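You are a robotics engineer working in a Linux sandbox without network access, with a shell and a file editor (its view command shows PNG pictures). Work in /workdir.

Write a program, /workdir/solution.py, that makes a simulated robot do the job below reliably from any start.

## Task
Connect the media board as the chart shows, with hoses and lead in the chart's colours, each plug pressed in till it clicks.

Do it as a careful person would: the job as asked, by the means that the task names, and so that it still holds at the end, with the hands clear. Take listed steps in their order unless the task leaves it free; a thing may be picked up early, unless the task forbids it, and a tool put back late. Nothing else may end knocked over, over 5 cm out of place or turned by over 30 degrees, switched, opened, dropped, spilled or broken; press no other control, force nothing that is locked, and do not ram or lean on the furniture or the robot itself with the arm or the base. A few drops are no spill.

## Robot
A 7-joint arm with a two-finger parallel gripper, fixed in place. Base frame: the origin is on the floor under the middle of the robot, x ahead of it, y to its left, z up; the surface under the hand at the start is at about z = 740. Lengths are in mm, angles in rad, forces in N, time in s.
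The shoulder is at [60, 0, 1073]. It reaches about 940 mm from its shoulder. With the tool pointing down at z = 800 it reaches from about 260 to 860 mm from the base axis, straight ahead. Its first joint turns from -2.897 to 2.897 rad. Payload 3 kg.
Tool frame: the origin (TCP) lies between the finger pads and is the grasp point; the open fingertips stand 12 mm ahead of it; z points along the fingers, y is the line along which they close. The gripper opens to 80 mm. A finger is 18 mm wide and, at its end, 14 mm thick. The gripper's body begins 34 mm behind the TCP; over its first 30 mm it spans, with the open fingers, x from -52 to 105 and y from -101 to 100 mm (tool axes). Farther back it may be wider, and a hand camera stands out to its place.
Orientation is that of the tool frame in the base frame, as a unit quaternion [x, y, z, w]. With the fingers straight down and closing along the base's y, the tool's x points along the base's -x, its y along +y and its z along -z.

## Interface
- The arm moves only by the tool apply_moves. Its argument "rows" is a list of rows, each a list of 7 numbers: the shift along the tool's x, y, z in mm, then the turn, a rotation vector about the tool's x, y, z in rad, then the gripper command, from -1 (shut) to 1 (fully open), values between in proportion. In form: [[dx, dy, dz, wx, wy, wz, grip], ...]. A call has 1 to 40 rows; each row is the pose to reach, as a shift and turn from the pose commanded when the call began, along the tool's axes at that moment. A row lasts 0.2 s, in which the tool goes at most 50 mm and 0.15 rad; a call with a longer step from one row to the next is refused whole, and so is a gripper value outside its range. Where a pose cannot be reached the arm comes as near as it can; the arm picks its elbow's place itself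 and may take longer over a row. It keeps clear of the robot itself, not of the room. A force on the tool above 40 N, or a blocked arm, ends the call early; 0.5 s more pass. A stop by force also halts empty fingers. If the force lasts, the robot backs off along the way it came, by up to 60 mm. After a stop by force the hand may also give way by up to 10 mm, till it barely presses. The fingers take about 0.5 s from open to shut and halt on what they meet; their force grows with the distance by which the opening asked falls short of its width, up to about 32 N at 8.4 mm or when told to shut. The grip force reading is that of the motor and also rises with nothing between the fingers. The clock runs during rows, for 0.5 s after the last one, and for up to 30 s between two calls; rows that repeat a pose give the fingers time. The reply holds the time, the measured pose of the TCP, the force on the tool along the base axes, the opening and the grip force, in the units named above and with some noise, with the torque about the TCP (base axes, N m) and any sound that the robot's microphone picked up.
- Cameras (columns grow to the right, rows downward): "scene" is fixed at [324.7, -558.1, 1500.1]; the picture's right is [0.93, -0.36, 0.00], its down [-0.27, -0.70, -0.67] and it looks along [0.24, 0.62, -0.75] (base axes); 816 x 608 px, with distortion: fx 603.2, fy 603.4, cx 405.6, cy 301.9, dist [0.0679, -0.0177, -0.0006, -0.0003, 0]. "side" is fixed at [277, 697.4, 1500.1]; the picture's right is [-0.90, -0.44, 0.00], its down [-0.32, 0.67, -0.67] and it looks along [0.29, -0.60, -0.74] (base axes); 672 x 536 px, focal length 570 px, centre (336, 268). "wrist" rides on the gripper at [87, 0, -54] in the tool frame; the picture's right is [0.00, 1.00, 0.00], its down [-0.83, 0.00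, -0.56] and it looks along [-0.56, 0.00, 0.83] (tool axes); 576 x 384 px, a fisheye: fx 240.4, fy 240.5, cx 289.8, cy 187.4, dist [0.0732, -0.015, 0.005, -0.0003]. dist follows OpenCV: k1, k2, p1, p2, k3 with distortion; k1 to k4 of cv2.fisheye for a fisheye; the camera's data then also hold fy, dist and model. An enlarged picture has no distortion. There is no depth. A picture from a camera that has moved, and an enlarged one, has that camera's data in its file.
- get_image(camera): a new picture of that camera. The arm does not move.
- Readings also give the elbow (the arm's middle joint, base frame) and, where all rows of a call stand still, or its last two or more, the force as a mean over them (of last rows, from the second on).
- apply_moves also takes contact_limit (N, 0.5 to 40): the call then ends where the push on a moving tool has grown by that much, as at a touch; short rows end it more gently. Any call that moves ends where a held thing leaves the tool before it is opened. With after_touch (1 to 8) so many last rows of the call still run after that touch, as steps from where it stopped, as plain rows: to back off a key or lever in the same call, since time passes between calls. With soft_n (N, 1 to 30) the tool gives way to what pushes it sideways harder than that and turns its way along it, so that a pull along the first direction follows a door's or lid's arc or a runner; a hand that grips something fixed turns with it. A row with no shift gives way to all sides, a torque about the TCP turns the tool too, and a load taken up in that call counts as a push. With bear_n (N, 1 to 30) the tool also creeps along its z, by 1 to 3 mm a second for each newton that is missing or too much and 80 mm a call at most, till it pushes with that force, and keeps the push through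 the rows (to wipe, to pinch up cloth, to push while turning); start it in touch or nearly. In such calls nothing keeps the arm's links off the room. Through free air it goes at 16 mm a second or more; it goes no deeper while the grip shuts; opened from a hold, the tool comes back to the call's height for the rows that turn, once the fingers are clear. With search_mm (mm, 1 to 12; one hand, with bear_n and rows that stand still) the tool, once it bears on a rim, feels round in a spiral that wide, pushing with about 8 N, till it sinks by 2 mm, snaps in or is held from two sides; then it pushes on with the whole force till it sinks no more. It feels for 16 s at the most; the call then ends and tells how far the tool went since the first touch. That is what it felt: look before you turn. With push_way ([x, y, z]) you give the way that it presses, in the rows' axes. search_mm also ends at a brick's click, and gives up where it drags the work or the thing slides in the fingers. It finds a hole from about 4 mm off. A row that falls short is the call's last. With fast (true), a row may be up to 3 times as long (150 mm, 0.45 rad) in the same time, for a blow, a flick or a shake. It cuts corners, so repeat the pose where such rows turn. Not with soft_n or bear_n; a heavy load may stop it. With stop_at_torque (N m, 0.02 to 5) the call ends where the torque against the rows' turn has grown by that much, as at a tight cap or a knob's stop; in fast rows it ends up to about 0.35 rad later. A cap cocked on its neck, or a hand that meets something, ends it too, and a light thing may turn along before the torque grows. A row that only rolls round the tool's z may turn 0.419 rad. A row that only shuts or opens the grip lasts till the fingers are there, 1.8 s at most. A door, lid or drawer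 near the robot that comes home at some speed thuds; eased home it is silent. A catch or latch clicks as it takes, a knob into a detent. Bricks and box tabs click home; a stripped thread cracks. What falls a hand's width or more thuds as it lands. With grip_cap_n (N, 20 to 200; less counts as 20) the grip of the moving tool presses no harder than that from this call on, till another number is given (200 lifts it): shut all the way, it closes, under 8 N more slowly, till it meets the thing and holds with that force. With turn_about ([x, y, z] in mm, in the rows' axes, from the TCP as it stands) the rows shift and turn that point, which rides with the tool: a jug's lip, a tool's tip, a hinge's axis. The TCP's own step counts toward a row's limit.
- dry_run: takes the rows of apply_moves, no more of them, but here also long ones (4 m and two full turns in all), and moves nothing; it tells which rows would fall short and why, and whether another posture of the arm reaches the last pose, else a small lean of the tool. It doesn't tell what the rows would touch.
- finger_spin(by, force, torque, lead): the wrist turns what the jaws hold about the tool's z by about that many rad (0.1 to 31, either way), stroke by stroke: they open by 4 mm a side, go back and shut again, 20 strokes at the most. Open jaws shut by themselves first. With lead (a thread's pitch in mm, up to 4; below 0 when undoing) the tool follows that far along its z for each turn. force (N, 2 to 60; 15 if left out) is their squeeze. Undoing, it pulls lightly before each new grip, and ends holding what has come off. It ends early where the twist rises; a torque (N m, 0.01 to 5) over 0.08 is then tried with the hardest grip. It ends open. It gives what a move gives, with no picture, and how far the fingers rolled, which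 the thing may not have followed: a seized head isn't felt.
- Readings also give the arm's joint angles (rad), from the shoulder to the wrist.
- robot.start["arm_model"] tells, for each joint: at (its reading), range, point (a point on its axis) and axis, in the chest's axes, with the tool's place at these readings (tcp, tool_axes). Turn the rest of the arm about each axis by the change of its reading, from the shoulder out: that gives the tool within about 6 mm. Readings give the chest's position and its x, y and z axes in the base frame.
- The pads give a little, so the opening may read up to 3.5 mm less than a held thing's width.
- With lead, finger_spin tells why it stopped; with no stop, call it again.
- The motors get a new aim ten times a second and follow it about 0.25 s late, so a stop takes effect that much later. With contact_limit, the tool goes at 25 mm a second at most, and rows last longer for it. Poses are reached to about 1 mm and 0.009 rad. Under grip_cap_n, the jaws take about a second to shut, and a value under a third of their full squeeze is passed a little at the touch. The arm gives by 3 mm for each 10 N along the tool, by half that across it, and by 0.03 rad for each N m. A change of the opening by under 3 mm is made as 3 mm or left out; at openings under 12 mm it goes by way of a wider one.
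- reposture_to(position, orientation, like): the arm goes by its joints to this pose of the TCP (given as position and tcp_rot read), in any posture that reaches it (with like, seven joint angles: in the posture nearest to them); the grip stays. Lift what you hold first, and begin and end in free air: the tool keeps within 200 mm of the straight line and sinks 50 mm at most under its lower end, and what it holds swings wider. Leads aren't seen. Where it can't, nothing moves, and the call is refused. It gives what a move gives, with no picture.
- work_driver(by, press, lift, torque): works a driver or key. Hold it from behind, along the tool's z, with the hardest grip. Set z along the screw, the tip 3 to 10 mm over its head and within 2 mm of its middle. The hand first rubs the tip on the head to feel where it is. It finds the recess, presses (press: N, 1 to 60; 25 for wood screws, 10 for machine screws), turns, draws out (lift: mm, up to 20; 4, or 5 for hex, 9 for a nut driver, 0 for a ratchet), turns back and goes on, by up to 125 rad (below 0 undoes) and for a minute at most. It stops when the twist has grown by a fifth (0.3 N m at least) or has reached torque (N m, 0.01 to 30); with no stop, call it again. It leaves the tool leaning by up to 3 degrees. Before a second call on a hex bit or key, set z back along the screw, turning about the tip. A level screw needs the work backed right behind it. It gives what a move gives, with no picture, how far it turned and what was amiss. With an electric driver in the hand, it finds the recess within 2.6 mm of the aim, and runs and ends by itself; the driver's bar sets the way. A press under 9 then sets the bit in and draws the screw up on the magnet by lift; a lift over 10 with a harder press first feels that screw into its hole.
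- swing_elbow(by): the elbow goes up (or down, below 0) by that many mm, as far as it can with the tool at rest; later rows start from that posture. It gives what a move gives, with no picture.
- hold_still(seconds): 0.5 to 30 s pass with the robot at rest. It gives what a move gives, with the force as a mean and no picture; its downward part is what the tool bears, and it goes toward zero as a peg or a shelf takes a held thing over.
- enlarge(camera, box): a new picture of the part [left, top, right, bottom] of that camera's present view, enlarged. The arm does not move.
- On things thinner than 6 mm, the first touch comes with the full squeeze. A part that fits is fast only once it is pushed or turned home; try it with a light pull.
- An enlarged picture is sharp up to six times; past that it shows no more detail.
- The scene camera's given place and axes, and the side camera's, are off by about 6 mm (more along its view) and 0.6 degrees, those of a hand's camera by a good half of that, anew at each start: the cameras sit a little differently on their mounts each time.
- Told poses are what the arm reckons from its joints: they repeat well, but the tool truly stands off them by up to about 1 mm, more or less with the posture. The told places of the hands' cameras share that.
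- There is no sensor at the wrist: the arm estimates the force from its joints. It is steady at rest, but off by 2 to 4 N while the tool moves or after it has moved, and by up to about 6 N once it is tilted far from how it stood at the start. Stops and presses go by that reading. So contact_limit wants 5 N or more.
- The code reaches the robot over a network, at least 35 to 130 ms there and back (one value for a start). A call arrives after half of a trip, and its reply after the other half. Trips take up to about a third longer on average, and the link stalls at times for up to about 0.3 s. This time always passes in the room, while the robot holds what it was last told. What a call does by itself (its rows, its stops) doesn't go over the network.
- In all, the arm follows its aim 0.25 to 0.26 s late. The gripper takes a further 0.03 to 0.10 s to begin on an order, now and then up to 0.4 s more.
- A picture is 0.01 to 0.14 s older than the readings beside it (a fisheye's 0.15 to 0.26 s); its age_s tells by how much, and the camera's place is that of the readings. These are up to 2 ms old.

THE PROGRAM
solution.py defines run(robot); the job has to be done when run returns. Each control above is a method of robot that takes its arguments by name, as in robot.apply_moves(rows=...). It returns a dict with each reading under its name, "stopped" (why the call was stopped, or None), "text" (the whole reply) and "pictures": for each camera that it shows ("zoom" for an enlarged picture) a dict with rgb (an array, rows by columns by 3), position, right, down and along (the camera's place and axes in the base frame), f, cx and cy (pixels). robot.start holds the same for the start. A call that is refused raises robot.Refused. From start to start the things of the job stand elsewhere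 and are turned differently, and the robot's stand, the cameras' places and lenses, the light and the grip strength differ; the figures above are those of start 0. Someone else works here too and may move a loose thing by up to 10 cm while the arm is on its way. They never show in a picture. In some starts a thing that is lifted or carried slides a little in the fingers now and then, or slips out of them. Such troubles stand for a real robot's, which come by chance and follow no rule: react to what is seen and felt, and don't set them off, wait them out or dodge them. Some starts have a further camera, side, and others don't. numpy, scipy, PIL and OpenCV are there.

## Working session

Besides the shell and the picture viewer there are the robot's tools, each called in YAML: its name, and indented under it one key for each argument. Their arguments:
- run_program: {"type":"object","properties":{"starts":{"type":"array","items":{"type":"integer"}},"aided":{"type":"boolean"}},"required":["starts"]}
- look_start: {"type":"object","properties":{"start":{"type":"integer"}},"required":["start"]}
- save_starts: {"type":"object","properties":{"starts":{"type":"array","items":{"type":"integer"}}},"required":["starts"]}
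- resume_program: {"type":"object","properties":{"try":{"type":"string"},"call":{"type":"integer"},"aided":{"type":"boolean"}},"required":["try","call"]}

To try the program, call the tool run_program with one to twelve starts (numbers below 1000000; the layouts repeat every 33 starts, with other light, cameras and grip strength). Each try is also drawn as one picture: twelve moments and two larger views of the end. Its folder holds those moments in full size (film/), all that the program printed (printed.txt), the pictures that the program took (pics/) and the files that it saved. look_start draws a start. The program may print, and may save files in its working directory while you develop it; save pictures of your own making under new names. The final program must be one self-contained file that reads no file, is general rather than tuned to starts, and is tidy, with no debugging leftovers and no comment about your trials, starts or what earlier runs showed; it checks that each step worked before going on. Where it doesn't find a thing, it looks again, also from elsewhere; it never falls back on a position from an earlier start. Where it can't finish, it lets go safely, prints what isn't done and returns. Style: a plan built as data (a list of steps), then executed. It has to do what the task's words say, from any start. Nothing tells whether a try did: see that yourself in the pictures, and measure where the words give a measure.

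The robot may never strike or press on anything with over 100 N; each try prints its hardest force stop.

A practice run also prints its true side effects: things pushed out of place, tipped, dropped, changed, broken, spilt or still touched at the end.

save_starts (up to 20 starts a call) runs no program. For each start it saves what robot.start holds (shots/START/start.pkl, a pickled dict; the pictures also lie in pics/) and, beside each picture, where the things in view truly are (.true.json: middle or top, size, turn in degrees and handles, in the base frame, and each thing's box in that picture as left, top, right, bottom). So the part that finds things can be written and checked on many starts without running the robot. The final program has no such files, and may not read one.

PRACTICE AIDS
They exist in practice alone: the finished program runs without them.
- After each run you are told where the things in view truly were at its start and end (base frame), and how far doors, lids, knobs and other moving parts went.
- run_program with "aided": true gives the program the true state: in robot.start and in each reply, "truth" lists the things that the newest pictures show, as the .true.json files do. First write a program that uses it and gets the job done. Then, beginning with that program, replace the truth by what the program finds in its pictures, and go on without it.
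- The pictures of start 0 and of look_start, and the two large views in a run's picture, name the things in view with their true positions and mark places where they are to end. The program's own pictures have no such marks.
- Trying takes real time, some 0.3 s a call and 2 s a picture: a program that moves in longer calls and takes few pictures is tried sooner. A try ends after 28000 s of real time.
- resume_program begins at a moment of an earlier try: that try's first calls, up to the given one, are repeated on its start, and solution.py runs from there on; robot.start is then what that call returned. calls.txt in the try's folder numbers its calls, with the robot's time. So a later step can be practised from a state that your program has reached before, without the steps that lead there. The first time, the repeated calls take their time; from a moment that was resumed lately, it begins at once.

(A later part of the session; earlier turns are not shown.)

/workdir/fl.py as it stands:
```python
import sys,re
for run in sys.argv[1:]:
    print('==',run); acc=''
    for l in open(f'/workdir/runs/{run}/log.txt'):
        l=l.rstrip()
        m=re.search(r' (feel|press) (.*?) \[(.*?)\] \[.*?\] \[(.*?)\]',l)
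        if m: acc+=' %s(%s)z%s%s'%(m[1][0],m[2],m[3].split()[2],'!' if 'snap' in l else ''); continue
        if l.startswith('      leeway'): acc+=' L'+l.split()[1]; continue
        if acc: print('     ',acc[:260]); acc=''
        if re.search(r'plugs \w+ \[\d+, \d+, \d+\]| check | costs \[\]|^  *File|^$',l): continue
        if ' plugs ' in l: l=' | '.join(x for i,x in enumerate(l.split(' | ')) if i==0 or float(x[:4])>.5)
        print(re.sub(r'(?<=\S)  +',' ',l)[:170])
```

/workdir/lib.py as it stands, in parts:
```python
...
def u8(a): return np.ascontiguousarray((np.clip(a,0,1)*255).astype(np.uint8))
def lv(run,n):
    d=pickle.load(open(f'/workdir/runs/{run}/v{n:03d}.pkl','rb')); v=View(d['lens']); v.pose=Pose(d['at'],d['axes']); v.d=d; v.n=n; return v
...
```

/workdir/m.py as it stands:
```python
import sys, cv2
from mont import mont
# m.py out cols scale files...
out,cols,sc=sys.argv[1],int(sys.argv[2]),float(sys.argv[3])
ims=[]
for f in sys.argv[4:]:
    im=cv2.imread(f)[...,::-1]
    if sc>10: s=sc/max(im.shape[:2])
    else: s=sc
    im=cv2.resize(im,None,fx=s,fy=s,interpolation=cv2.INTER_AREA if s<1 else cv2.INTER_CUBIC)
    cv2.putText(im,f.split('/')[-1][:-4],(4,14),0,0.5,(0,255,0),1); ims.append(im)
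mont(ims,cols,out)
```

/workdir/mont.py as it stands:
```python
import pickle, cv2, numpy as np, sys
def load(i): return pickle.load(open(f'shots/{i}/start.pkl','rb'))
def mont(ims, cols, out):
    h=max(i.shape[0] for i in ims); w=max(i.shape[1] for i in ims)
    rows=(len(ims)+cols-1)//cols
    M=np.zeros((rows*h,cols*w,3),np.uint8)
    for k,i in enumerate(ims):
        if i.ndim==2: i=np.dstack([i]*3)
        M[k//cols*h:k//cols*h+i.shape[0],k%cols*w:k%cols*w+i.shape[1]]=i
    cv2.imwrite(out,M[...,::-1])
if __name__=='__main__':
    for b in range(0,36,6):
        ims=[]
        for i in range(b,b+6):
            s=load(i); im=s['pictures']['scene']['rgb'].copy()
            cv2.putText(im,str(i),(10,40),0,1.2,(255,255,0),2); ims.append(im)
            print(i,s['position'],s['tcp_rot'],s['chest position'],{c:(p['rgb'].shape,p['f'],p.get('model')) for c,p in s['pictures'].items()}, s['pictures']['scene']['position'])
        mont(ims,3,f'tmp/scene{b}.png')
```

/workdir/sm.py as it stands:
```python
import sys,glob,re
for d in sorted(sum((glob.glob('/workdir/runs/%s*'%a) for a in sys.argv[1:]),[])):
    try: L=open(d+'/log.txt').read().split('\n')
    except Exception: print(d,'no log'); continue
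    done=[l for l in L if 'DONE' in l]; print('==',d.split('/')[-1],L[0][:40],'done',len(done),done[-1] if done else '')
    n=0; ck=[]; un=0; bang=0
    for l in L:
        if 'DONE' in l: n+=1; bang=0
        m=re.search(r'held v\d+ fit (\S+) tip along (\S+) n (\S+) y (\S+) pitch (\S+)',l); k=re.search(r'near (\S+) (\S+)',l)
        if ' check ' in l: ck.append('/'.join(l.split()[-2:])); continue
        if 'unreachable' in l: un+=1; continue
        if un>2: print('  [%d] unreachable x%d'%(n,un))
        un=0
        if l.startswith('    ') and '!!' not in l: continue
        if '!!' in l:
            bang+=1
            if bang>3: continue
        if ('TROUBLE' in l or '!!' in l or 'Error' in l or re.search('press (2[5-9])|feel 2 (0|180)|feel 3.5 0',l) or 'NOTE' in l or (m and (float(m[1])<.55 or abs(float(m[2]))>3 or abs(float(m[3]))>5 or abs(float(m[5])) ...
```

run_program:
  starts: [33,34,42,43,46,47,48,49]

```text
start 33: the program ran to its end; ended at 574 s after 403 calls; force stops 0; side effects: none; picture: runs/031_start33/film.png
truly, at the start (base frame, mm): blue hose middle [487.0, -149.0, 744.0]; blue hose plug middle [492.0, 1.0, 747.0], turned 177.0 degrees; blue hose plug middle [482.0, -298.0, 747.0], turned 176.0 degrees; blue hose middle [633.0, 283.0, 744.0]; blue hose plug middle [638.0, 433.0, 747.0], turned 177.0 degrees; blue hose plug middle [629.0, 134.0, 747.0], turned 177.0 degrees; red hose middle [484.0, 300.0, 744.0]; red hose plug middle [497.0, 449.0, 747.0], turned 177.0 degrees; red hose plug middle [472.0, 151.0, 747.0], turned 176.0 degrees; red hose middle [576.0, -144.0, 744.0]; red hose plug middle [581.0, 6.0, 747.0], turned -180.0 degrees; red hose plug middle [571.0, -293.0, 747.0], turned 179.0 degrees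; yellow hose middle [547.0, 308.0, 744.0]; yellow hose plug middle [567.0, 456.0, 747.0], turned 173.0 degrees; yellow hose plug middle [527.0, 160.0, 747.0], turned 172.0 degrees; yellow hose middle [534.0, -55.0, 744.0]
truly, at the end (base frame, mm): blue hose middle [800.0, -19.0, 879.0]; blue hose plug middle [798.0, 42.0, 803.0], turned 69.0 degrees; blue hose plug middle [798.0, -88.0, 803.0], turned -117.0 degrees; blue hose middle [800.0, 207.0, 879.0]; blue hose plug middle [798.0, 138.0, 803.0], turned 54.0 degrees; blue hose plug middle [798.0, 268.0, 803.0], turned -158.0 degrees; red hose middle [751.0, 193.0, 875.0]; red hose plug middle [745.0, 112.0, 803.0], turned 67.0 degrees; red hose plug middle [757.0, 268.0, 803.0], turned -138.0 degrees; red hose middle [710.0, -26.0, 878.0]; red hose plug middle [692.0, -88.0, 803.0], turned 115.0 degrees; red hose plug middle [745.0, 18.0, 803.0], turned -142.0 degrees; yellow hose middle [691.0, 204.0, 879.0]; yellow hose plug middle [692.0, 138.0, 803.0], turned 45.0 degrees; yellow hose plug middle [687.0, 268.0, 803.0], turned -135.0 degrees; yellow hose middle [718.0, -23.0, 877.0]
supply alarm: its plug had to be drawn clear first.
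All plugs have clicked and are home.

start 34: the program ran to its end; ended at 626 s after 419 calls; force stops 0; side effects: none; picture: runs/031_start34/film.png
truly, at the start (base frame, mm): blue hose middle [440.0, -113.0, 744.0]; blue hose plug middle [426.0, 36.0, 747.0], turned -176.0 degrees; blue hose plug middle [454.0, -262.0, 747.0], turned -177.0 degrees; blue hose middle [550.0, 349.0, 744.0]; blue hose plug middle [557.0, 498.0, 747.0], turned 177.0 degrees; blue hose plug middle [544.0, 199.0, 747.0], turned 176.0 degrees; red hose middle [451.0, 339.0, 744.0]; red hose plug middle [443.0, 489.0, 747.0], turned -175.0 degrees; red hose plug middle [459.0, 190.0, 747.0], turned -176.0 degrees; red hose middle [529.0, -57.0, 745.0]; red hose plug middle [536.0, 93.0, 747.0], turned 171.0 degrees; red hose plug middle [518.0, -206.0, 748.0], turned -96.0 degrees; yellow hose middle [501.0, 327.0, 744.0]; yellow hose plug middle [496.0, 476.0, 747.0], turned -178.0 degrees; yellow hose plug middle [506.0, 177.0, 747.0], turned -178.0 degrees; yellow hose middle [515.0, -141.0, 744.0]
truly, at the end (base frame, mm): blue hose middle [751.0, 257.0, 879.0]; blue hose plug middle [748.0, 188.0, 803.0], turned 53.0 degrees; blue hose plug middle [748.0, 318.0, 803.0], turned -149.0 degrees; blue hose middle [752.0, 32.0, 879.0]; blue hose plug middle [748.0, -38.0, 803.0], turned 58.0 degrees; blue hose plug middle [748.0, 92.0, 803.0], turned -118.0 degrees; red hose middle [703.0, 244.0, 875.0]; red hose plug middle [695.0, 162.0, 803.0], turned 66.0 degrees; red hose plug middle [707.0, 318.0, 803.0], turned -138.0 degrees; red hose middle [663.0, 24.0, 879.0]; red hose plug middle [696.0, 68.0, 803.0], turned 40.0 degrees; red hose plug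 middle [642.0, -38.0, 803.0], turned -97.0 degrees; yellow hose middle [643.0, 255.0, 879.0]; yellow hose plug middle [642.0, 188.0, 803.0], turned 45.0 degrees; yellow hose plug middle [637.0, 318.0, 803.0], turned -139.0 degrees; yellow hose middle [670.0, 30.0, 877.0]
filter in: the plug has turned too far in the fingers.
All plugs have clicked and are home.

start 42: the program ran to its end; ended at 592 s after 391 calls; force stops 0; side effects: none; picture: runs/031_start42/film.png
truly, at the start (base frame, mm): blue hose middle [546.0, -38.0, 744.0]; blue hose plug middle [550.0, 112.0, 747.0], turned 177.0 degrees; blue hose plug middle [542.0, -187.0, 747.0], turned 177.0 degrees; blue hose middle [687.0, 347.0, 746.0]; blue hose plug middle [740.0, 486.0, 747.0], turned 135.0 degrees; blue hose plug middle [631.0, 208.0, 748.0], turned -113.0 degrees; red hose middle [526.0, 324.0, 744.0]; red hose plug middle [524.0, 474.0, 747.0], turned -177.0 degrees; red hose plug middle [528.0, 175.0, 747.0], turned -178.0 degrees; red hose middle [638.0, -87.0, 744.0]; red hose plug middle [631.0, 62.0, 747.0], turned -175.0 degrees; red hose plug middle [645.0, -236.0, 747.0], turned -176.0 degrees; yellow hose middle [639.0, 298.0, 744.0]; yellow hose plug middle [606.0, 444.0, 747.0], turned -171.0 degrees; yellow hose plug middle [674.0, 153.0, 747.0], turned -174.0 degrees; yellow hose middle [602.0, -10.0, 744.0]
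truly, at the end (base frame, mm): blue hose middle [850.0, 257.0, 879.0]; blue hose plug middle [848.0, 188.0, 803.0], turned 53.0 degrees; blue hose plug middle [848.0, 318.0, 803.0], turned -154.0 degrees; blue hose middle [848.0, 30.0, 878.0]; blue hose plug middle [848.0, -38.0, 803.0], turned 18.0 degrees; blue hose plug middle [848.0, 92.0, 803.0], turned -60.0 degrees; red hose middle [803.0, 243.0, 875.0]; red hose plug middle [795.0, 162.0, 803.0], turned 66.0 degrees; red hose plug middle [807.0, 318.0, 803.0], turned -140.0 degrees; red hose middle [760.0, 24.0, 878.0]; red hose plug middle [742.0, -38.0, 803.0], turned 111.0 degrees; red hose plug middle [795.0, 68.0, 803.0], turned -137.0 degrees; yellow hose middle [741.0, 255.0, 879.0]; yellow hose plug middle [742.0, 188.0, 803.0], turned 44.0 degrees; yellow hose plug middle [737.0, 318.0, 803.0], turned -135.0 degrees; yellow hose middle [769.0, 27.0, 877.0]
All plugs have clicked and are home.

start 43: the program ran to its end; ended at 305 s after 197 calls; force stops 0; side effects: none; picture: runs/031_start43/film.png
truly, at the start (base frame, mm): blue hose middle [490.0, -107.0, 744.0]; blue hose plug middle [506.0, 42.0, 747.0], turned 173.0 degrees; blue hose plug middle [473.0, -255.0, 747.0], turned 172.0 degrees; blue hose middle [591.0, 352.0, 744.0]; blue hose plug middle [594.0, 501.0, 747.0], turned 178.0 degrees; blue hose plug middle [588.0, 202.0, 747.0], turned 177.0 degrees; red hose middle [475.0, 314.0, 744.0]; red hose plug middle [481.0, 464.0, 747.0], turned 180.0 degrees; red hose plug middle [469.0, 165.0, 747.0], turned 179.0 degrees; red hose middle [640.0, -114.0, 746.0]; red hose plug middle [585.0, 25.0, 748.0], turned -68.0 degrees; red hose plug middle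 [694.0, -253.0, 747.0], turned -164.0 degrees; yellow hose middle [515.0, 348.0, 744.0]; yellow hose plug middle [518.0, 497.0, 747.0], turned 179.0 degrees; yellow hose plug middle [512.0, 198.0, 747.0], turned 179.0 degrees; yellow hose middle [550.0, 19.0, 744.0]
truly, at the end (base frame, mm): blue hose middle [490.0, -107.0, 744.0]; blue hose plug middle [506.0, 42.0, 747.0], turned 172.0 degrees; blue hose plug middle [473.0, -255.0, 747.0], turned 171.0 degrees; blue hose middle [798.0, 256.0, 879.0]; blue hose plug middle [798.0, 188.0, 803.0], turned 54.0 degrees; blue hose plug middle [798.0, 318.0, 803.0], turned -149.0 degrees; red hose middle [750.0, 243.0, 875.0]; red hose plug middle [745.0, 162.0, 803.0], turned 67.0 degrees; red hose plug middle [757.0, 318.0, 803.0], turned -140.0 degrees; red hose middle [656.0, -112.0, 744.0]; red hose plug middle [619.0, 33.0, 747.0], turned -172.0 degrees; red hose plug middle [695.0, -256.0, 747.0], turned -169.0 degrees; yellow hose middle [536.0, 348.0, 744.0]; yellow hose plug middle [519.0, 497.0, 747.0], turned -173.0 degrees; yellow hose plug middle [535.0, 199.0, 747.0], turned 174.0 degrees; yellow hose middle [549.0, 19.0, 744.0]
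switch sig: the plug has turned too far in the fingers.
supply alarm: its plug lies where it cannot be taken.
Stopped early: 1.0025 is not a number from -1 to 1.
Not connected: supply alarm, valve in, supply gas, torch cold, filter out, switch in, torch gas, torch warm, valve out.

start 46: the program ran to its end; ended at 566 s after 390 calls; force stops 0; side effects: none; picture: runs/031_start46/film.png
truly, at the start (base frame, mm): blue hose middle [539.0, -95.0, 744.0]; blue hose plug middle [541.0, 55.0, 747.0], turned 179.0 degrees; blue hose plug middle [538.0, -244.0, 747.0], turned 178.0 degrees; blue hose middle [652.0, 276.0, 744.0]; blue hose plug middle [634.0, 424.0, 747.0], turned -174.0 degrees; blue hose plug middle [671.0, 128.0, 747.0], turned -175.0 degrees; red hose middle [538.0, 297.0, 744.0]; red hose plug middle [530.0, 446.0, 747.0], turned -175.0 degrees; red hose plug middle [546.0, 147.0, 747.0], turned -176.0 degrees; red hose middle [639.0, -100.0, 744.0]; red hose plug middle [631.0, 50.0, 747.0], turned -175.0 degrees; red hose plug middle [647.0, -249.0, 747.0], turned -176.0 degrees; yellow hose middle [602.0, 290.0, 744.0]; yellow hose plug middle [597.0, 440.0, 747.0], turned -178.0 degrees; yellow hose plug middle [606.0, 141.0, 747.0], turned -178.0 degrees; yellow hose middle [592.0, -155.0, 744.0]
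truly, at the end (base frame, mm): blue hose middle [850.0, -19.0, 879.0]; blue hose plug middle [848.0, 42.0, 803.0], turned 72.0 degrees; blue hose plug middle [848.0, -88.0, 803.0], turned -118.0 degrees; blue hose middle [852.0, 208.0, 879.0]; blue hose plug middle [848.0, 138.0, 803.0], turned 53.0 degrees; blue hose plug middle [848.0, 269.0, 803.0], turned -120.0 degrees; red hose middle [804.0, 193.0, 875.0]; red hose plug middle [795.0, 112.0, 803.0], turned 66.0 degrees; red hose plug middle [807.0, 268.0, 803.0], turned -140.0 degrees; red hose middle [760.0, -25.0, 878.0]; red hose plug middle [742.0, -88.0, 803.0], turned 101.0 degrees; red hose plug middle [795.0, 18.0, 803.0], turned -137.0 degrees; yellow hose middle [743.0, 205.0, 879.0]; yellow hose plug middle [742.0, 138.0, 803.0], turned 45.0 degrees; yellow hose plug middle [737.0, 268.0, 803.0], turned -136.0 degrees; yellow hose middle [768.0, -23.0, 877.0]
All plugs have clicked and are home.

start 47: the program ran to its end; ended at 571 s after 394 calls; force stops 0; side effects: none; picture: runs/031_start47/film.png
truly, at the start (base frame, mm): blue hose middle [439.0, -45.0, 744.0]; blue hose plug middle [422.0, 104.0, 747.0], turned -174.0 degrees; blue hose plug middle [456.0, -193.0, 747.0], turned -175.0 degrees; blue hose middle [525.0, 335.0, 744.0]; blue hose plug middle [525.0, 484.0, 747.0], turned 179.0 degrees; blue hose plug middle [524.0, 185.0, 747.0], turned 178.0 degrees; red hose middle [440.0, 332.0, 744.0]; red hose plug middle [432.0, 481.0, 747.0], turned -175.0 degrees; red hose plug middle [447.0, 182.0, 747.0], turned -176.0 degrees; red hose middle [536.0, -44.0, 744.0]; red hose plug middle [530.0, 105.0, 747.0], turned -175.0 degrees; red hose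 plug middle [543.0, -194.0, 747.0], turned -176.0 degrees; yellow hose middle [482.0, 303.0, 744.0]; yellow hose plug middle [475.0, 452.0, 747.0], turned -177.0 degrees; yellow hose plug middle [489.0, 153.0, 747.0], turned -177.0 degrees; yellow hose middle [486.0, -67.0, 744.0]
truly, at the end (base frame, mm): blue hose middle [748.0, 30.0, 879.0]; blue hose plug middle [748.0, 92.0, 803.0], turned 79.0 degrees; blue hose plug middle [748.0, -38.0, 803.0], turned -117.0 degrees; blue hose middle [748.0, 257.0, 879.0]; blue hose plug middle [748.0, 188.0, 803.0], turned 54.0 degrees; blue hose plug middle [748.0, 318.0, 802.0], turned -148.0 degrees; red hose middle [700.0, 243.0, 875.0]; red hose plug middle [695.0, 162.0, 803.0], turned 67.0 degrees; red hose plug middle [707.0, 318.0, 803.0], turned -138.0 degrees; red hose middle [661.0, 23.0, 878.0]; red hose plug middle [642.0, -38.0, 803.0], turned 111.0 degrees; red hose plug middle [695.0, 68.0, 803.0], turned -136.0 degrees; yellow hose middle [641.0, 255.0, 879.0]; yellow hose plug middle [642.0, 188.0, 803.0], turned 45.0 degrees; yellow hose plug middle [637.0, 318.0, 803.0], turned -131.0 degrees; yellow hose middle [668.0, 28.0, 877.0]
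supply alarm: its plug had to be drawn clear first.
All plugs have clicked and are home.

start 48: the program ran to its end; ended at 578 s after 404 calls; force stops 0; side effects: none; picture: runs/031_start48/film.png
truly, at the start (base frame, mm): blue hose middle [561.0, -143.0, 744.0]; blue hose plug middle [565.0, 7.0, 747.0], turned 178.0 degrees; blue hose plug middle [558.0, -292.0, 747.0], turned 177.0 degrees; blue hose middle [660.0, 343.0, 744.0]; blue hose plug middle [648.0, 492.0, 747.0], turned -176.0 degrees; blue hose plug middle [672.0, 194.0, 747.0], turned -177.0 degrees; red hose middle [560.0, 309.0, 744.0]; red hose plug middle [560.0, 459.0, 747.0], turned -178.0 degrees; red hose plug middle [560.0, 160.0, 747.0], turned -179.0 degrees; red hose middle [640.0, -77.0, 744.0]; red hose plug middle [643.0, 73.0, 747.0], turned -179.0 degrees; red hose plug middle [637.0, -226.0, 747.0], turned -180.0 degrees; yellow hose middle [611.0, 304.0, 744.0]; yellow hose plug middle [595.0, 453.0, 747.0], turned -173.0 degrees; yellow hose plug middle [626.0, 155.0, 747.0], turned -174.0 degrees; yellow hose middle [608.0, -83.0, 744.0]
truly, at the end (base frame, mm): blue hose middle [849.0, 30.0, 879.0]; blue hose plug middle [848.0, 92.0, 803.0], turned 77.0 degrees; blue hose plug middle [848.0, -38.0, 803.0], turned -118.0 degrees; blue hose middle [849.0, 256.0, 879.0]; blue hose plug middle [848.0, 188.0, 803.0], turned 53.0 degrees; blue hose plug middle [848.0, 318.0, 803.0], turned -150.0 degrees; red hose middle [804.0, 243.0, 875.0]; red hose plug middle [795.0, 162.0, 803.0], turned 68.0 degrees; red hose plug middle [807.0, 318.0, 803.0], turned -141.0 degrees; red hose middle [762.0, 22.0, 879.0]; red hose plug middle [742.0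, -38.0, 803.0], turned 127.0 degrees; red hose plug middle [795.0, 68.0, 803.0], turned -137.0 degrees; yellow hose middle [742.0, 255.0, 879.0]; yellow hose plug middle [742.0, 188.0, 803.0], turned 44.0 degrees; yellow hose plug middle [737.0, 318.0, 803.0], turned -133.0 degrees; yellow hose middle [768.0, 28.0, 877.0]
switch in: its plug had to be drawn clear first.
All plugs have clicked and are home.

start 49: the program ran to its end; ended at 631 s after 437 calls; force stops 0; side effects: none; picture: runs/031_start49/film.png
truly, at the start (base frame, mm): blue hose middle [445.0, -169.0, 744.0]; blue hose plug middle [448.0, -20.0, 747.0], turned 178.0 degrees; blue hose plug middle [442.0, -319.0, 747.0], turned 177.0 degrees; blue hose middle [557.0, 315.0, 744.0]; blue hose plug middle [575.0, 463.0, 747.0], turned 172.0 degrees; blue hose plug middle [540.0, 166.0, 747.0], turned 171.0 degrees; red hose middle [437.0, 302.0, 744.0]; red hose plug middle [439.0, 451.0, 747.0], turned -179.0 degrees; red hose plug middle [435.0, 152.0, 747.0], turned -180.0 degrees; red hose middle [535.0, -116.0, 744.0]; red hose plug middle [539.0, 34.0, 747.0], turned -179.0 degrees; red hose plug middle [531.0, -265.0, 747.0], turned 180.0 degrees; yellow hose middle [486.0, 252.0, 744.0]; yellow hose plug middle [477.0, 401.0, 747.0], turned -176.0 degrees; yellow hose plug middle [496.0, 102.0, 747.0], turned -177.0 degrees; yellow hose middle [552.0, -187.0, 744.0]
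truly, at the end (base frame, mm): blue hose middle [749.0, -19.0, 879.0]; blue hose plug middle [748.0, 42.0, 803.0], turned 102.0 degrees; blue hose plug middle [748.0, -88.0, 803.0], turned -117.0 degrees; blue hose middle [749.0, 207.0, 879.0]; blue hose plug middle [748.0, 138.0, 803.0], turned 54.0 degrees; blue hose plug middle [748.0, 268.0, 803.0], turned -150.0 degrees; red hose middle [702.0, 192.0, 875.0]; red hose plug middle [695.0, 112.0, 803.0], turned 66.0 degrees; red hose plug middle [707.0, 268.0, 803.0], turned -138.0 degrees; red hose middle [663.0, -29.0, 880.0]; red hose plug middle [695.0, 18.0, 803.0], turned 39.0 degrees; red hose plug middle [642.0, -88.0, 803.0], turned -60.0 degrees; yellow hose middle [641.0, 204.0, 879.0]; yellow hose plug middle [642.0, 138.0, 803.0], turned 44.0 degrees; yellow hose plug middle [637.0, 268.0, 803.0], turned -133.0 degrees; yellow hose middle [669.0, -21.0, 877.0]
switch sig: its plug had to be drawn clear first.
supply alarm: its plug had to be drawn clear first.
All plugs have clicked and are home.
```

```bash
cd /workdir && python3 sm.py 031
```

```text
== 031_start33  23.1 board [745.5  90.3 740.6] [ 1.   0 done 14 552.6 DONE valve out wall 918 call 387
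  [1]  83.8  held v14 fit 0.57 tip along 4.7 n -9.6 y 0.9 pitch -5.4 gap 14.3 [ 0.8  0.9 -0.5  1.6 -0.3  0.2  1.1]
  [3] 153.5  held v22 fit 0.54 tip along 0.0 n -1.4 y 1.9 pitch -4.9 gap 14.0 [ 0.9  0.9 -0.6  1.8  0.1  0.   0.6]
  [5] 233.2 near 0.7 114 9 90
  [5] 240.0 TROUBLE supply alarm its plug had to be drawn clear first 14.0
  [8] 380.5  held v51 fit 0.61 tip along 1.0 n -6.2 y 0.3 pitch -11.3 gap 13.6 [-0.4  0.9  0.1  1.5  0.8  0.8 -1.9]
  [12] 516.2  held v67 fit 0.61 tip along -1.5 n -2.4 y 0.9 pitch -9.9 gap 14.0 [-0.5  0.6  0.3  2.   1.2  0.4 -2. ]
== 031_start34  22.0 board [695.5 140.7 740.2] [-0.1  1 done 14 604.0 DONE valve out wall 999 call 403
  [0]  55.7  held v10 fit 0.53 tip along -1.5 n -4.6 y 1.0 pitch -9.6 gap 13.9 [-0.4  0.8  0.7  1.9  0.5  0.1 -1.4]
  [0]  55.7 TROUBLE filter in the plug has turned too far in the fingers 13.9
  [2] 182.9  held v24 fit 0.54 tip along -1.3 n 0.2 y 0.2 pitch -1.4 gap 13.9 [ 0.6  0.7 -0.5  1.9  1.5  0.8 -2.1]
  [2] 189.2  feel 2 0 [1.3 1.8 0.5] [-0.2 -0.7  0.1] [-3.6  0.5 14.8] 13.9 []
  [3] 214.3  held v28 fit 0.49 tip along 1.5 n -2.1 y 1.6 pitch -5.4 gap 13.9 [ 1.   0.8 -0.6  1.9 -0.1  0.   0.9]
  [5] 296.4  held v40 fit 0.59 tip along -2.4 n -3.1 y -0.1 pitch -10.6 gap 13.9 [ 1.   0.7 -0.5  1.9 -0.8  0.3  1.7]
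  [7] 365.1  held v48 fit 0.52 tip along -0.0 n -1.6 y 1.1 pitch -5.2 gap 13.9 [ 1.2  0.8 -0.7  2.1  0.1 -0.1  0.7]
  [13] 594.7  held v78 fit 0.54 tip along 4.4 n -0.7 y 1.1 pitch -4.5 gap 13.9 [ 0.5  0.5 -0.2  2.1  2.4  0.1 -2.3]
== 031_start42  24.4 board [794.6 139.9 740.2] [-1.3  1 done 14 571.9 DONE valve out wall 946 call 375
  [6] 296.4  held v40 fit 0.54 tip along 1.0 n -0.8 y 0.4 pitch -1.7 gap 14.0 [-0.4  0.9  0.8  2.   0.4 -0.1 -1.3]
  [7] 325.2  held v44 fit 0.54 tip along 0.1 n -0.2 y 0.8 pitch -3.4 gap 14.0 [ 0.8  0.8 -0.4  1.8 -0.6  0.1  1.1]
  [8] 383.3  held v52 fit 0.54 tip along 0.3 n -0.9 y 0.6 pitch -0.5 gap 14.0 [-0.9  1.5  1.2  1.3 -0.3  0.7 -1.5]
  [12] 528.9  held v68 fit 0.54 tip along 2.3 n -3.8 y 1.6 pitch -8.8 gap 14.7 [-0.9  0.8  0.8  2.   0.   0.1 -1.1]
== 031_start43  22.8 board [744.8 139.4 740.5] [-2.3  2 done 5 290.5 DONE switch sig wall 449 call 185
  [3] 154.6  held v22 fit 0.54 tip along 0.9 n -3.9 y 0.4 pitch -6.6 gap 14.0 [ 1.   0.9 -0.6  1.7  0.1  0.1  0.7]
  [3] 161.1  feel 2 0 [ 2.3  0.1 -0.9] [-0.1 -0.1 -0.2] [-0.7 -2.2  5.2] 13.6 []
  [3] 168.5  feel 2 180 [-2.9  0.7 -3.7] [-0.3 -0.4 -0.1] [-0.6 -1.9  2.4] 13.6 []
  [4] 197.4 near 0.7 99 92 51
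  [4] 217.1 TROUBLE switch sig the plug has turned too far in the fingers 14.0
  [5] 303.6 TROUBLE supply alarm its plug lies where it cannot be taken 80.1
== 031_start46  22.9 board [794.   89.8 740.1] [1.2 3.8 done 14 546.4 DONE valve out wall 874 call 374
  [1] 108.5  press 25 -4 0 [  0.7  -0.2 -11.8] [ 0.1 -5.2  0. ] [-1.7 -1.8 19.5] 13.6 []
  [1] 109.7  press 25 4 0 [  1.4   0.  -14.5] [0.3 3.2 0.2] [-8.8 -5.2 12.7] 13.6 ['heard: snap']
  [3] 174.7  held v23 fit 0.53 tip along 2.2 n -1.9 y 1.5 pitch -3.9 gap 14.0 [ 0.7  0.9 -0.4  1.6 -0.3  0.1  0.9]
  [12] 502.3  held v61 fit 0.55 tip along 3.6 n -4.2 y 0.8 pitch -7.5 gap 14.7 [-1.   0.9  0.8  2.  -0.2  0.2 -1. ]
== 031_start47  22.5 board [694.6 140.5 740.1] [-1.4  1 done 14 547.6 DONE valve out wall 855 call 378
  [4]    !! 184.7 apply_moves stopped in row 3: the force on the tool changed by as much as was asked; the commanded pose now lies on the row's line, as far along as the tool g
  [5] 230.3 near 0.67 115 16 90
  [5] 237.8 TROUBLE supply alarm its plug had to be drawn clear first 14.0
== 031_start48  22.7 board [795.4 138.1 740.2] [ 0.1 -2 done 14 562.0 DONE valve out wall 944 call 389
  [5] 236.2  held v34 fit 0.63 tip along -2.3 n -2.5 y -1.6 pitch -10.9 gap 13.9 [ 0.9  1.  -0.6  1.6 -0.3  0.3  1.2]
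  [6] 276.5  held v38 fit 0.51 tip along 0.9 n -0.9 y -0.6 pitch -0.5 gap 13.9 [-0.4  0.8  0.7  2.   0.4 -0.1 -1.2]
  [10] 410.1 near 0.67 243 89 65
  [10]    !! 412.9 apply_moves stopped in row 4: the force on the tool changed by as much as was asked; the commanded pose now lies on the row's line, as far along as the tool g
  [10] 412.9  NOTE lower err [-0.7  0.1 11.8] [ 1.1 -1.2  1.5] [0.08, 0.18, 0.15]
  [10] 418.0 TROUBLE switch in its plug had to be drawn clear first 13.9
  [11] 493.5  held v67 fit 0.53 tip along -1.2 n -0.9 y -0.8 pitch -0.6 gap 13.9 [-0.3  0.8  0.2  1.6  0.8  0.7 -1.9]
  [12] 523.1  held v71 fit 0.60 tip along 4.0 n -5.3 y 0.1 pitch -10.4 gap 13.9 [-0.7  0.7  0.6  2.   0.6  0.2 -1.5]
== 031_start49  22.8 board [694.3  88.8 740.1] [-1.6 -4 done 14 609.4 DONE valve out wall 1011 call 421
  [1]  82.5  held v14 fit 0.49 tip along 0.9 n 1.6 y 0.5 pitch -2.3 gap 14.0 [ 1.1  0.9 -0.7  1.8  0.2  0.1  0.8]
  [3] 157.0  held v22 fit 0.53 tip along 0.9 n 1.7 y -0.5 pitch -1.4 gap 14.0 [ 1.   0.8 -0.6  2.   0.  -0.1  0.7]
  [4] 198.3 near 0.71 70 95 65
  [4] 205.3 TROUBLE switch sig its plug had to be drawn clear first 14.0
  [5] 284.8 near 0.7 69 4 65
  [5] 291.5 TROUBLE supply alarm its plug had to be drawn clear first 14.0
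  [7] 380.6  held v56 fit 0.57 tip along 4.1 n -4.5 y 0.8 pitch -5.7 gap 14.0 [ 1.1  0.7 -0.6  2.2  0.3 -0.2  0.4]
  [9] 453.2  held v64 fit 0.54 tip along 2.8 n -2.3 y 0.1 pitch -4.9 gap 14.6 [-0.5  0.8  0.6  2.   0.5 -0.1 -1.1]
  [11] 544.4  held v74 fit 0.52 tip along 0.9 n -4.5 y -0.6 pitch -7.6 gap 14.0 [ 0.1  0.6 -0.4  1.9  1.3  0.9 -2.2]
```

```bash
cd /workdir && for s in 33 34 42 43 46 47 48 49; do echo "== $s"; python3 fl.py 031_start$s | awk '/DONE supply warm/{f=1} f{print} /DONE switch sig/{getline; print; exit}' | grep -E "near|seat|held|TROUB|^ +L|plugs black.* 0\.[67]" | sed 's/ | .*//; s/tip along.*pitch/pitch/' | tail -$([ $s = 43 ] && echo 14 || echo 6) | cut -c1-110 | tr -s ' ' | tr '\n' ';'; echo; done; python3 m.py /tmp/a.png 4 480 runs/031_start*/s05.png runs/031_start43/t0[12].png; ls runs/031_start*/s05.png
```

```text
== 33
 L-0.78 L0.35;187.1 near 0.67 18 96 40;206.7 held v30 fit 0.67 pitch -0.8 gap 14.0 [ 2.9 -0.8 -2.6 1.8 -1.8 0.5 1.8]; L-0.02 L0.03 L-0.07 L0.03 L0.01 L-0.16 L0.03 L0.03;206.7 seat 5 [ 0. -0.] [ 4.7 19.9] 9.0 [-0.8 0.1];224.8 plugs black [31, 32] 0.75 [-138.2 147.4 9.1] -170 -3;
== 34
 L0.23;246.1 near 0.68 37 91 46;264.8 held v36 fit 0.67 pitch -1.5 gap 13.9 [ 1.2 0.9 -0.8 1.8 2.4 0.1 -1.6]; L0.31;264.8 seat 5 [0. 0.] [ 6.2 22. ] 12.0 [ 0.2 -0.1];284.9 plugs black [37, 38] 0.72 [-182.7 156.8 15.1] 175 -21;
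== 42
 L0.36;201.0 near 0.7 38 94 43;220.8 held v32 fit 0.63 pitch -0.7 gap 14.0 [ 0.6 0.9 -0.2 1.7 0.9 -0.2 -0.5]; L0.32;220.8 seat 5 [-0. -0.] [ 6.2 22. ] 10.0 [-0.4 0. ];240.5 plugs black [33, 34] 0.71 [-164.9 169.8 13.9] 175 -24;
== 43
186.6 plugs black [25, 26] 0.77 [-141.4 -8.7 8.6] 95 0;191.5 plugs black [27, 28] 0.72 [-114.4 -303.5 7.3] -86 0; L-0.54 L-1.12 L-0.17 L0.03 L0.04;197.4 near 0.7 99 92 51;217.1 held v30 fit 0.60 pitch -4.9 gap 14.0 [ 2.8 -1. -2.4 2. 0.2 -0.5 -0.8]; L-0.04; L-0.18 L-0.27 L-0.43 L-0.56;217.1 TROUBLE switch sig the plug has turned too far in the fingers 14.0;247.7 plugs black [33, 34] 0.66 [-158.4 -181.8 8.6] 24 -2; L0.28;255.4 near 0.68 45 -155 40;279.5 held v36 fit 0.67 pitch 0.3 gap 14.0 [ 0.6 0.8 -0.1 1.8 1.1 -0.2 -0.8]; L0.29;279.5 seat 5 [0. 0.] [ 6.7 20.6] 6.0 [-1.5 -0.2];
== 46
 L0.44;201.0 near 0.7 28 -81 43;222.3 held v29 fit 0.70 pitch -3.5 gap 14.0 [ 0.5 0.9 -0.2 1.5 1.8 -0.1 -1.5]; L0.57;222.3 seat 5 [ 0. -0.] [ 6.6 22. ] 11.0 [-0.2 -0.2];241.3 plugs black [30, 31] 0.73 [-172.3 168.8 14.2] 170 -21;
== 47
 L-0.94 L0.25;180.7 near 0.69 42 -82 43;203.0 held v28 fit 0.63 pitch -1.2 gap 14.0 [ 1.1 0.9 -0.6 1.8 1.9 -0.1 -1. ]; L0.57;203.0 seat -7 [-0. -0.] [ 7.5 22. ] 14.0 [-0.9 -0. ];222.2 plugs black [29, 30] 0.74 [-129.5 125.4 8.9] -164 -3;
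== 48
 L0.45;187.6 near 0.71 18 88 40;206.7 held v30 fit 0.69 pitch -1.0 gap 13.9 [ 0.6 0.9 -0.3 1.7 0.7 -0.1 -0.3]; L0.40;206.7 seat 5 [-0. 0.] [ 6.1 20.5] 8.0 [0.2 0. ];224.2 plugs black [31, 32] 0.73 [-181.4 155.2 14.5] 176 -21;
== 49
 L0.22;239.0 near 0.69 21 75 40;258.3 held v39 fit 0.65 pitch -5.2 gap 14.0 [ 0.8 0.7 -0.5 1.8 2.3 0. -1.8]; L0.23;258.3 seat 5 [-0. -0.] [ 5.6 21.5] 12.0 [-0.4 -0.7];276.7 plugs black [40, 41] 0.75 [-150.9 151.8 8.1] -176 -7;
runs/031_start33/s05.png
runs/031_start34/s05.png
runs/031_start42/s05.png
runs/031_start43/s05.png
runs/031_start46/s05.png
runs/031_start47/s05.png
runs/031_start48/s05.png
runs/031_start49/s05.png
```

View /tmp/a.png

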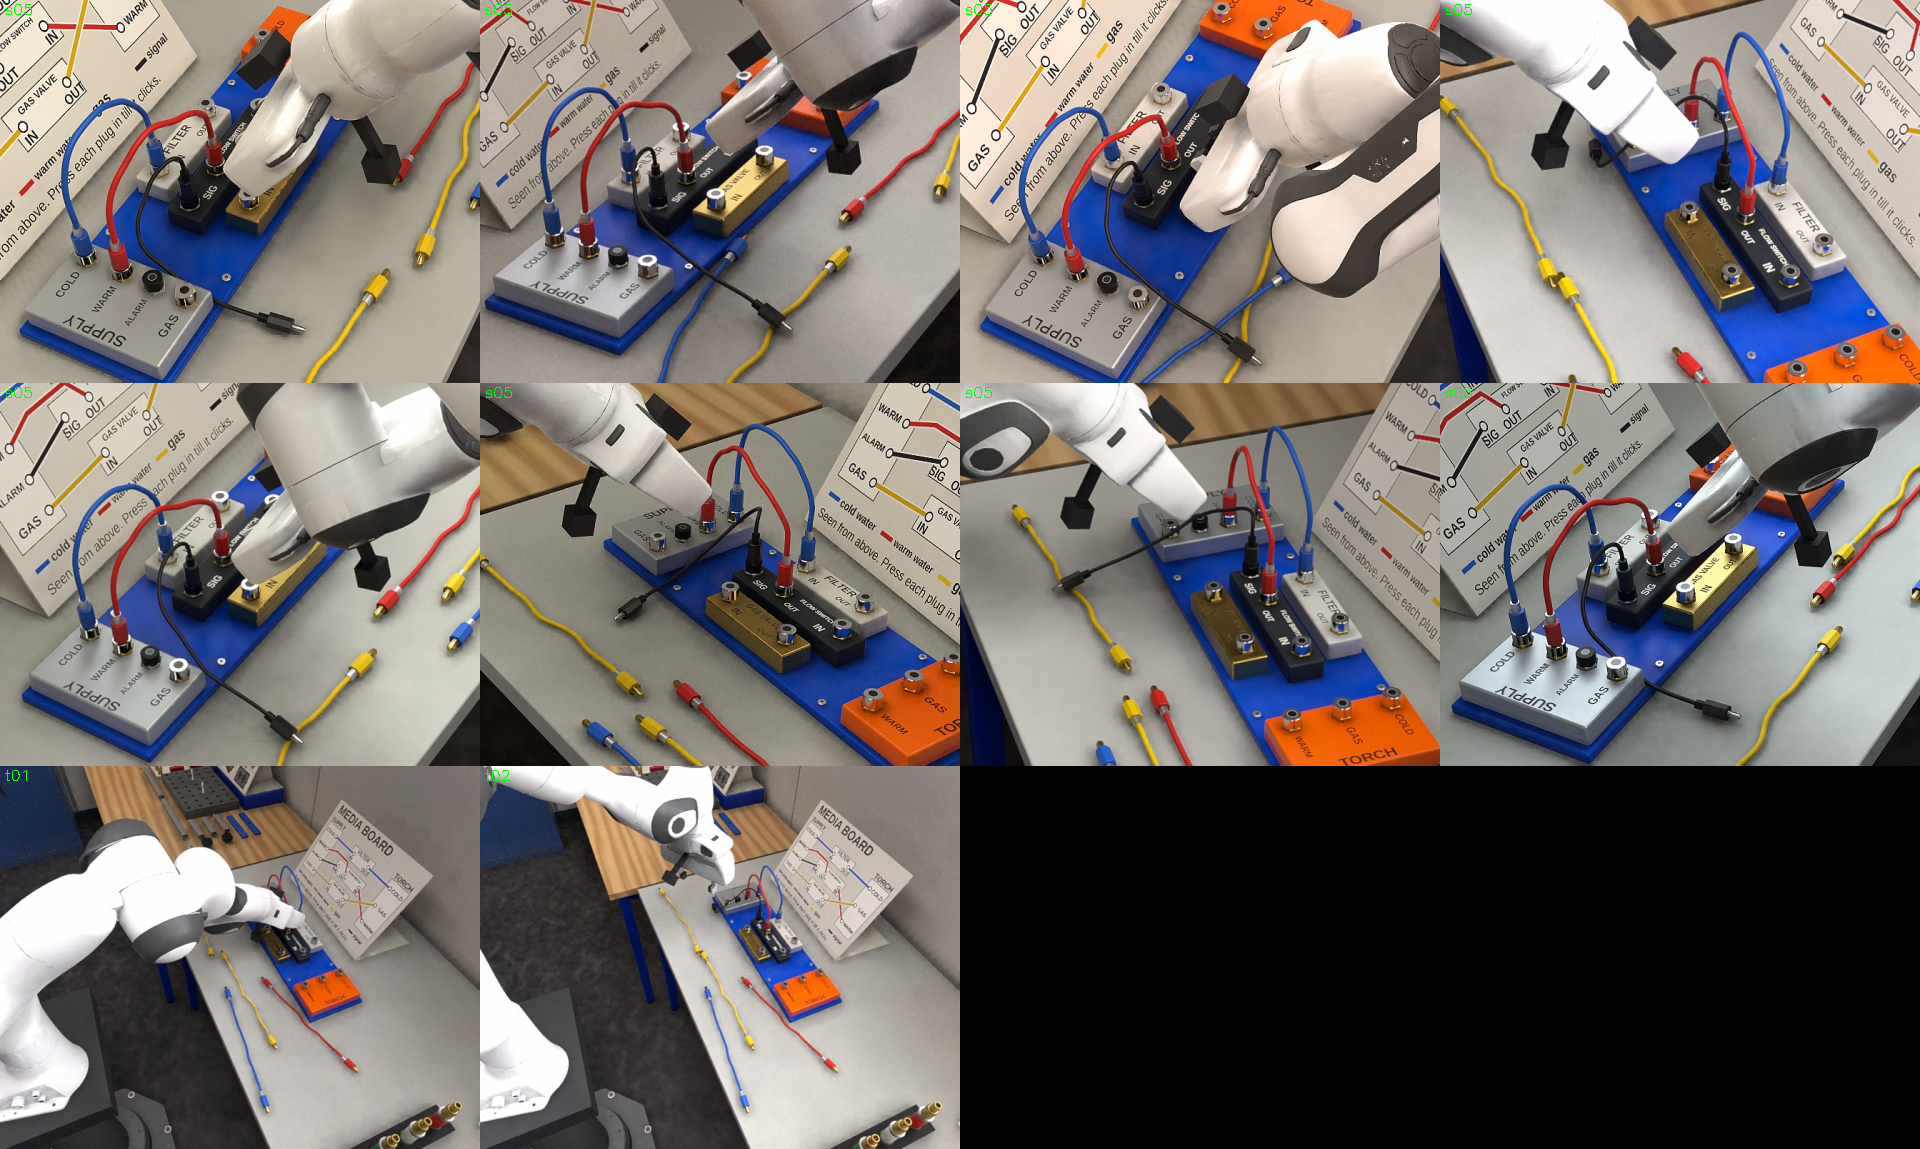

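```bash
cd /workdir && python3 fl.py 031_start43 | awk '/DONE supply warm/,0' | cut -c1-200; python3 fl.py 031_start34 | head -22 | cut -c1-220; cat > t29.py <<'E'
from lib import *
mont([cv2.resize(u8(lv('031_start43',n).rgb),(480,480)) for n in (25,26,27,28,33,34,37,38)],4,'/tmp/a.png')
E
python3 t29.py
```

```text
174.9 DONE supply warm wall 253 call 124
180.1 plugs black [23, 24]
186.6 plugs black [25, 26] 0.77 [-141.4 -8.7 8.6] 95 0
191.5 plugs black [27, 28] 0.72 [-114.4 -303.5 7.3] -86 0 | 0.51 [-123.7 -296.9 22.5] -85 1
191.5 costs [99, 102]
       L-0.54 L-1.12 L-0.17 L0.03 L0.04
197.4 near 0.7 99 92 51
201.3 down err [0.5 0.6 0.9] [ 0.7 -1.9 2.9] [] [ 0.2 0.7 -0.4 2. -1.1 0.4 -0.7]
217.1 held v30 fit 0.60 tip along 1.1 n -3.0 y -1.0 pitch -4.9 gap 14.0 [ 2.8 -1. -2.4 2. 0.2 -0.5 -0.8]
       L-0.04
      dry 3 would fall short: row 2, 3 (row 2: joint 1, 6 at its end (1 is at the shoulder); short by 13.0 mm and 0.017 rad; another posture of the arm reaches the last p
       L-0.18 L-0.27 L-0.43 L-0.56
217.1 TROUBLE switch sig the plug has turned too far in the fingers 14.0
243.1 plugs black [31, 32]
247.7 plugs black [33, 34] 0.66 [-158.4 -181.8 8.6] 24 -2
       L0.28
255.4 near 0.68 45 -155 40
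259.1 down err [-0.2 0.2 -0.3] [-0.3 1.2 -0.2] [] [ 0. 0.6 -0.2 2.3 2.6 0.7 0.3]
279.5 held v36 fit 0.67 tip along 0.5 n -1.9 y -0.5 pitch 0.3 gap 14.0 [ 0.6 0.8 -0.1 1.8 1.1 -0.2 -0.8]
       L0.29
279.5 seat 5 [0. 0.] [ 6.7 20.6] 6.0 [-1.5 -0.2]
       f(0 0)z-3.8 p(18 0 0)z-9.5 p(22 0 0)z-13.2!
290.5 DONE switch sig wall 449 call 185
299.6 plugs black [37, 38] 0.47 [-104.6 186. 21.1] 9 -49
303.6 plugs black [39, 40] 0.63 [-92.1 213.9 9.8] 72 -13 | 0.58 [-42.9 177.3 46.3] 178 -11
303.6 TROUBLE supply alarm its plug lies where it cannot be taken 80.1
== 031_start34
 22.0 board [695.5 140.7 740.2] [-0.1 1.9 7.6]
 28.4 plugs blue [7, 8] 0.66 [-138.1 357.6 5.8] 87 -1
       L0.62
 33.9 near 0.69 12 -93 40
 37.5 down err [ 0.5 -0.7 -0.2] [-0.9 -2.5 2.1] [] [0.2 1. 0.6 1.7 1.4 0.3 0.8]
 55.7 held v10 fit 0.53 tip along -1.5 n -4.6 y 1.0 pitch -9.6 gap 13.9 [-0.4 0.8 0.7 1.9 0.5 0.1 -1.4]
       L-0.35 L-0.45
 55.7 TROUBLE filter in the plug has turned too far in the fingers 13.9
 85.2 plugs blue [11, 12] 0.67 [-137.5 357.1 8. ] 78 0
 89.4 plugs blue [13, 14] 0.72 [-269. -106. 7.9] 95 1 | 0.71 [-90.3 70.5 8.1] -86 2
       L0.44
 94.3 near 0.69 22 -85 40
 98.0 down err [-0.2 -0.3 -0.2] [-1.3 -2.8 3. ] [] [ 0.1 0.5 -0.3 2.5 1.2 1.1 0.2]
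115.7 held v16 fit 0.56 tip along -0.9 n -2.1 y 0.9 pitch -3.9 gap 13.9 [ 0.1 0.7 0.2 1.8 1.2 0.3 -1.9]
       L0.89
115.7 seat 53 [-1.2 -1.6] [4.7 2.8] inf [0. 0.]
       f(0 0)z-3.1 p(18 0 0)z-8.5 p(22 0 0)z-12.5!
126.0 DONE filter in wall 188 call 71
130.8 plugs blue [17, 18] 0.72 [-90.8 70.8 10.5] -82 -3 | 0.66 [-113.5 160.2 21.7] 159 -47
       L0.73
133.9 near 0.68 17 3 37
```

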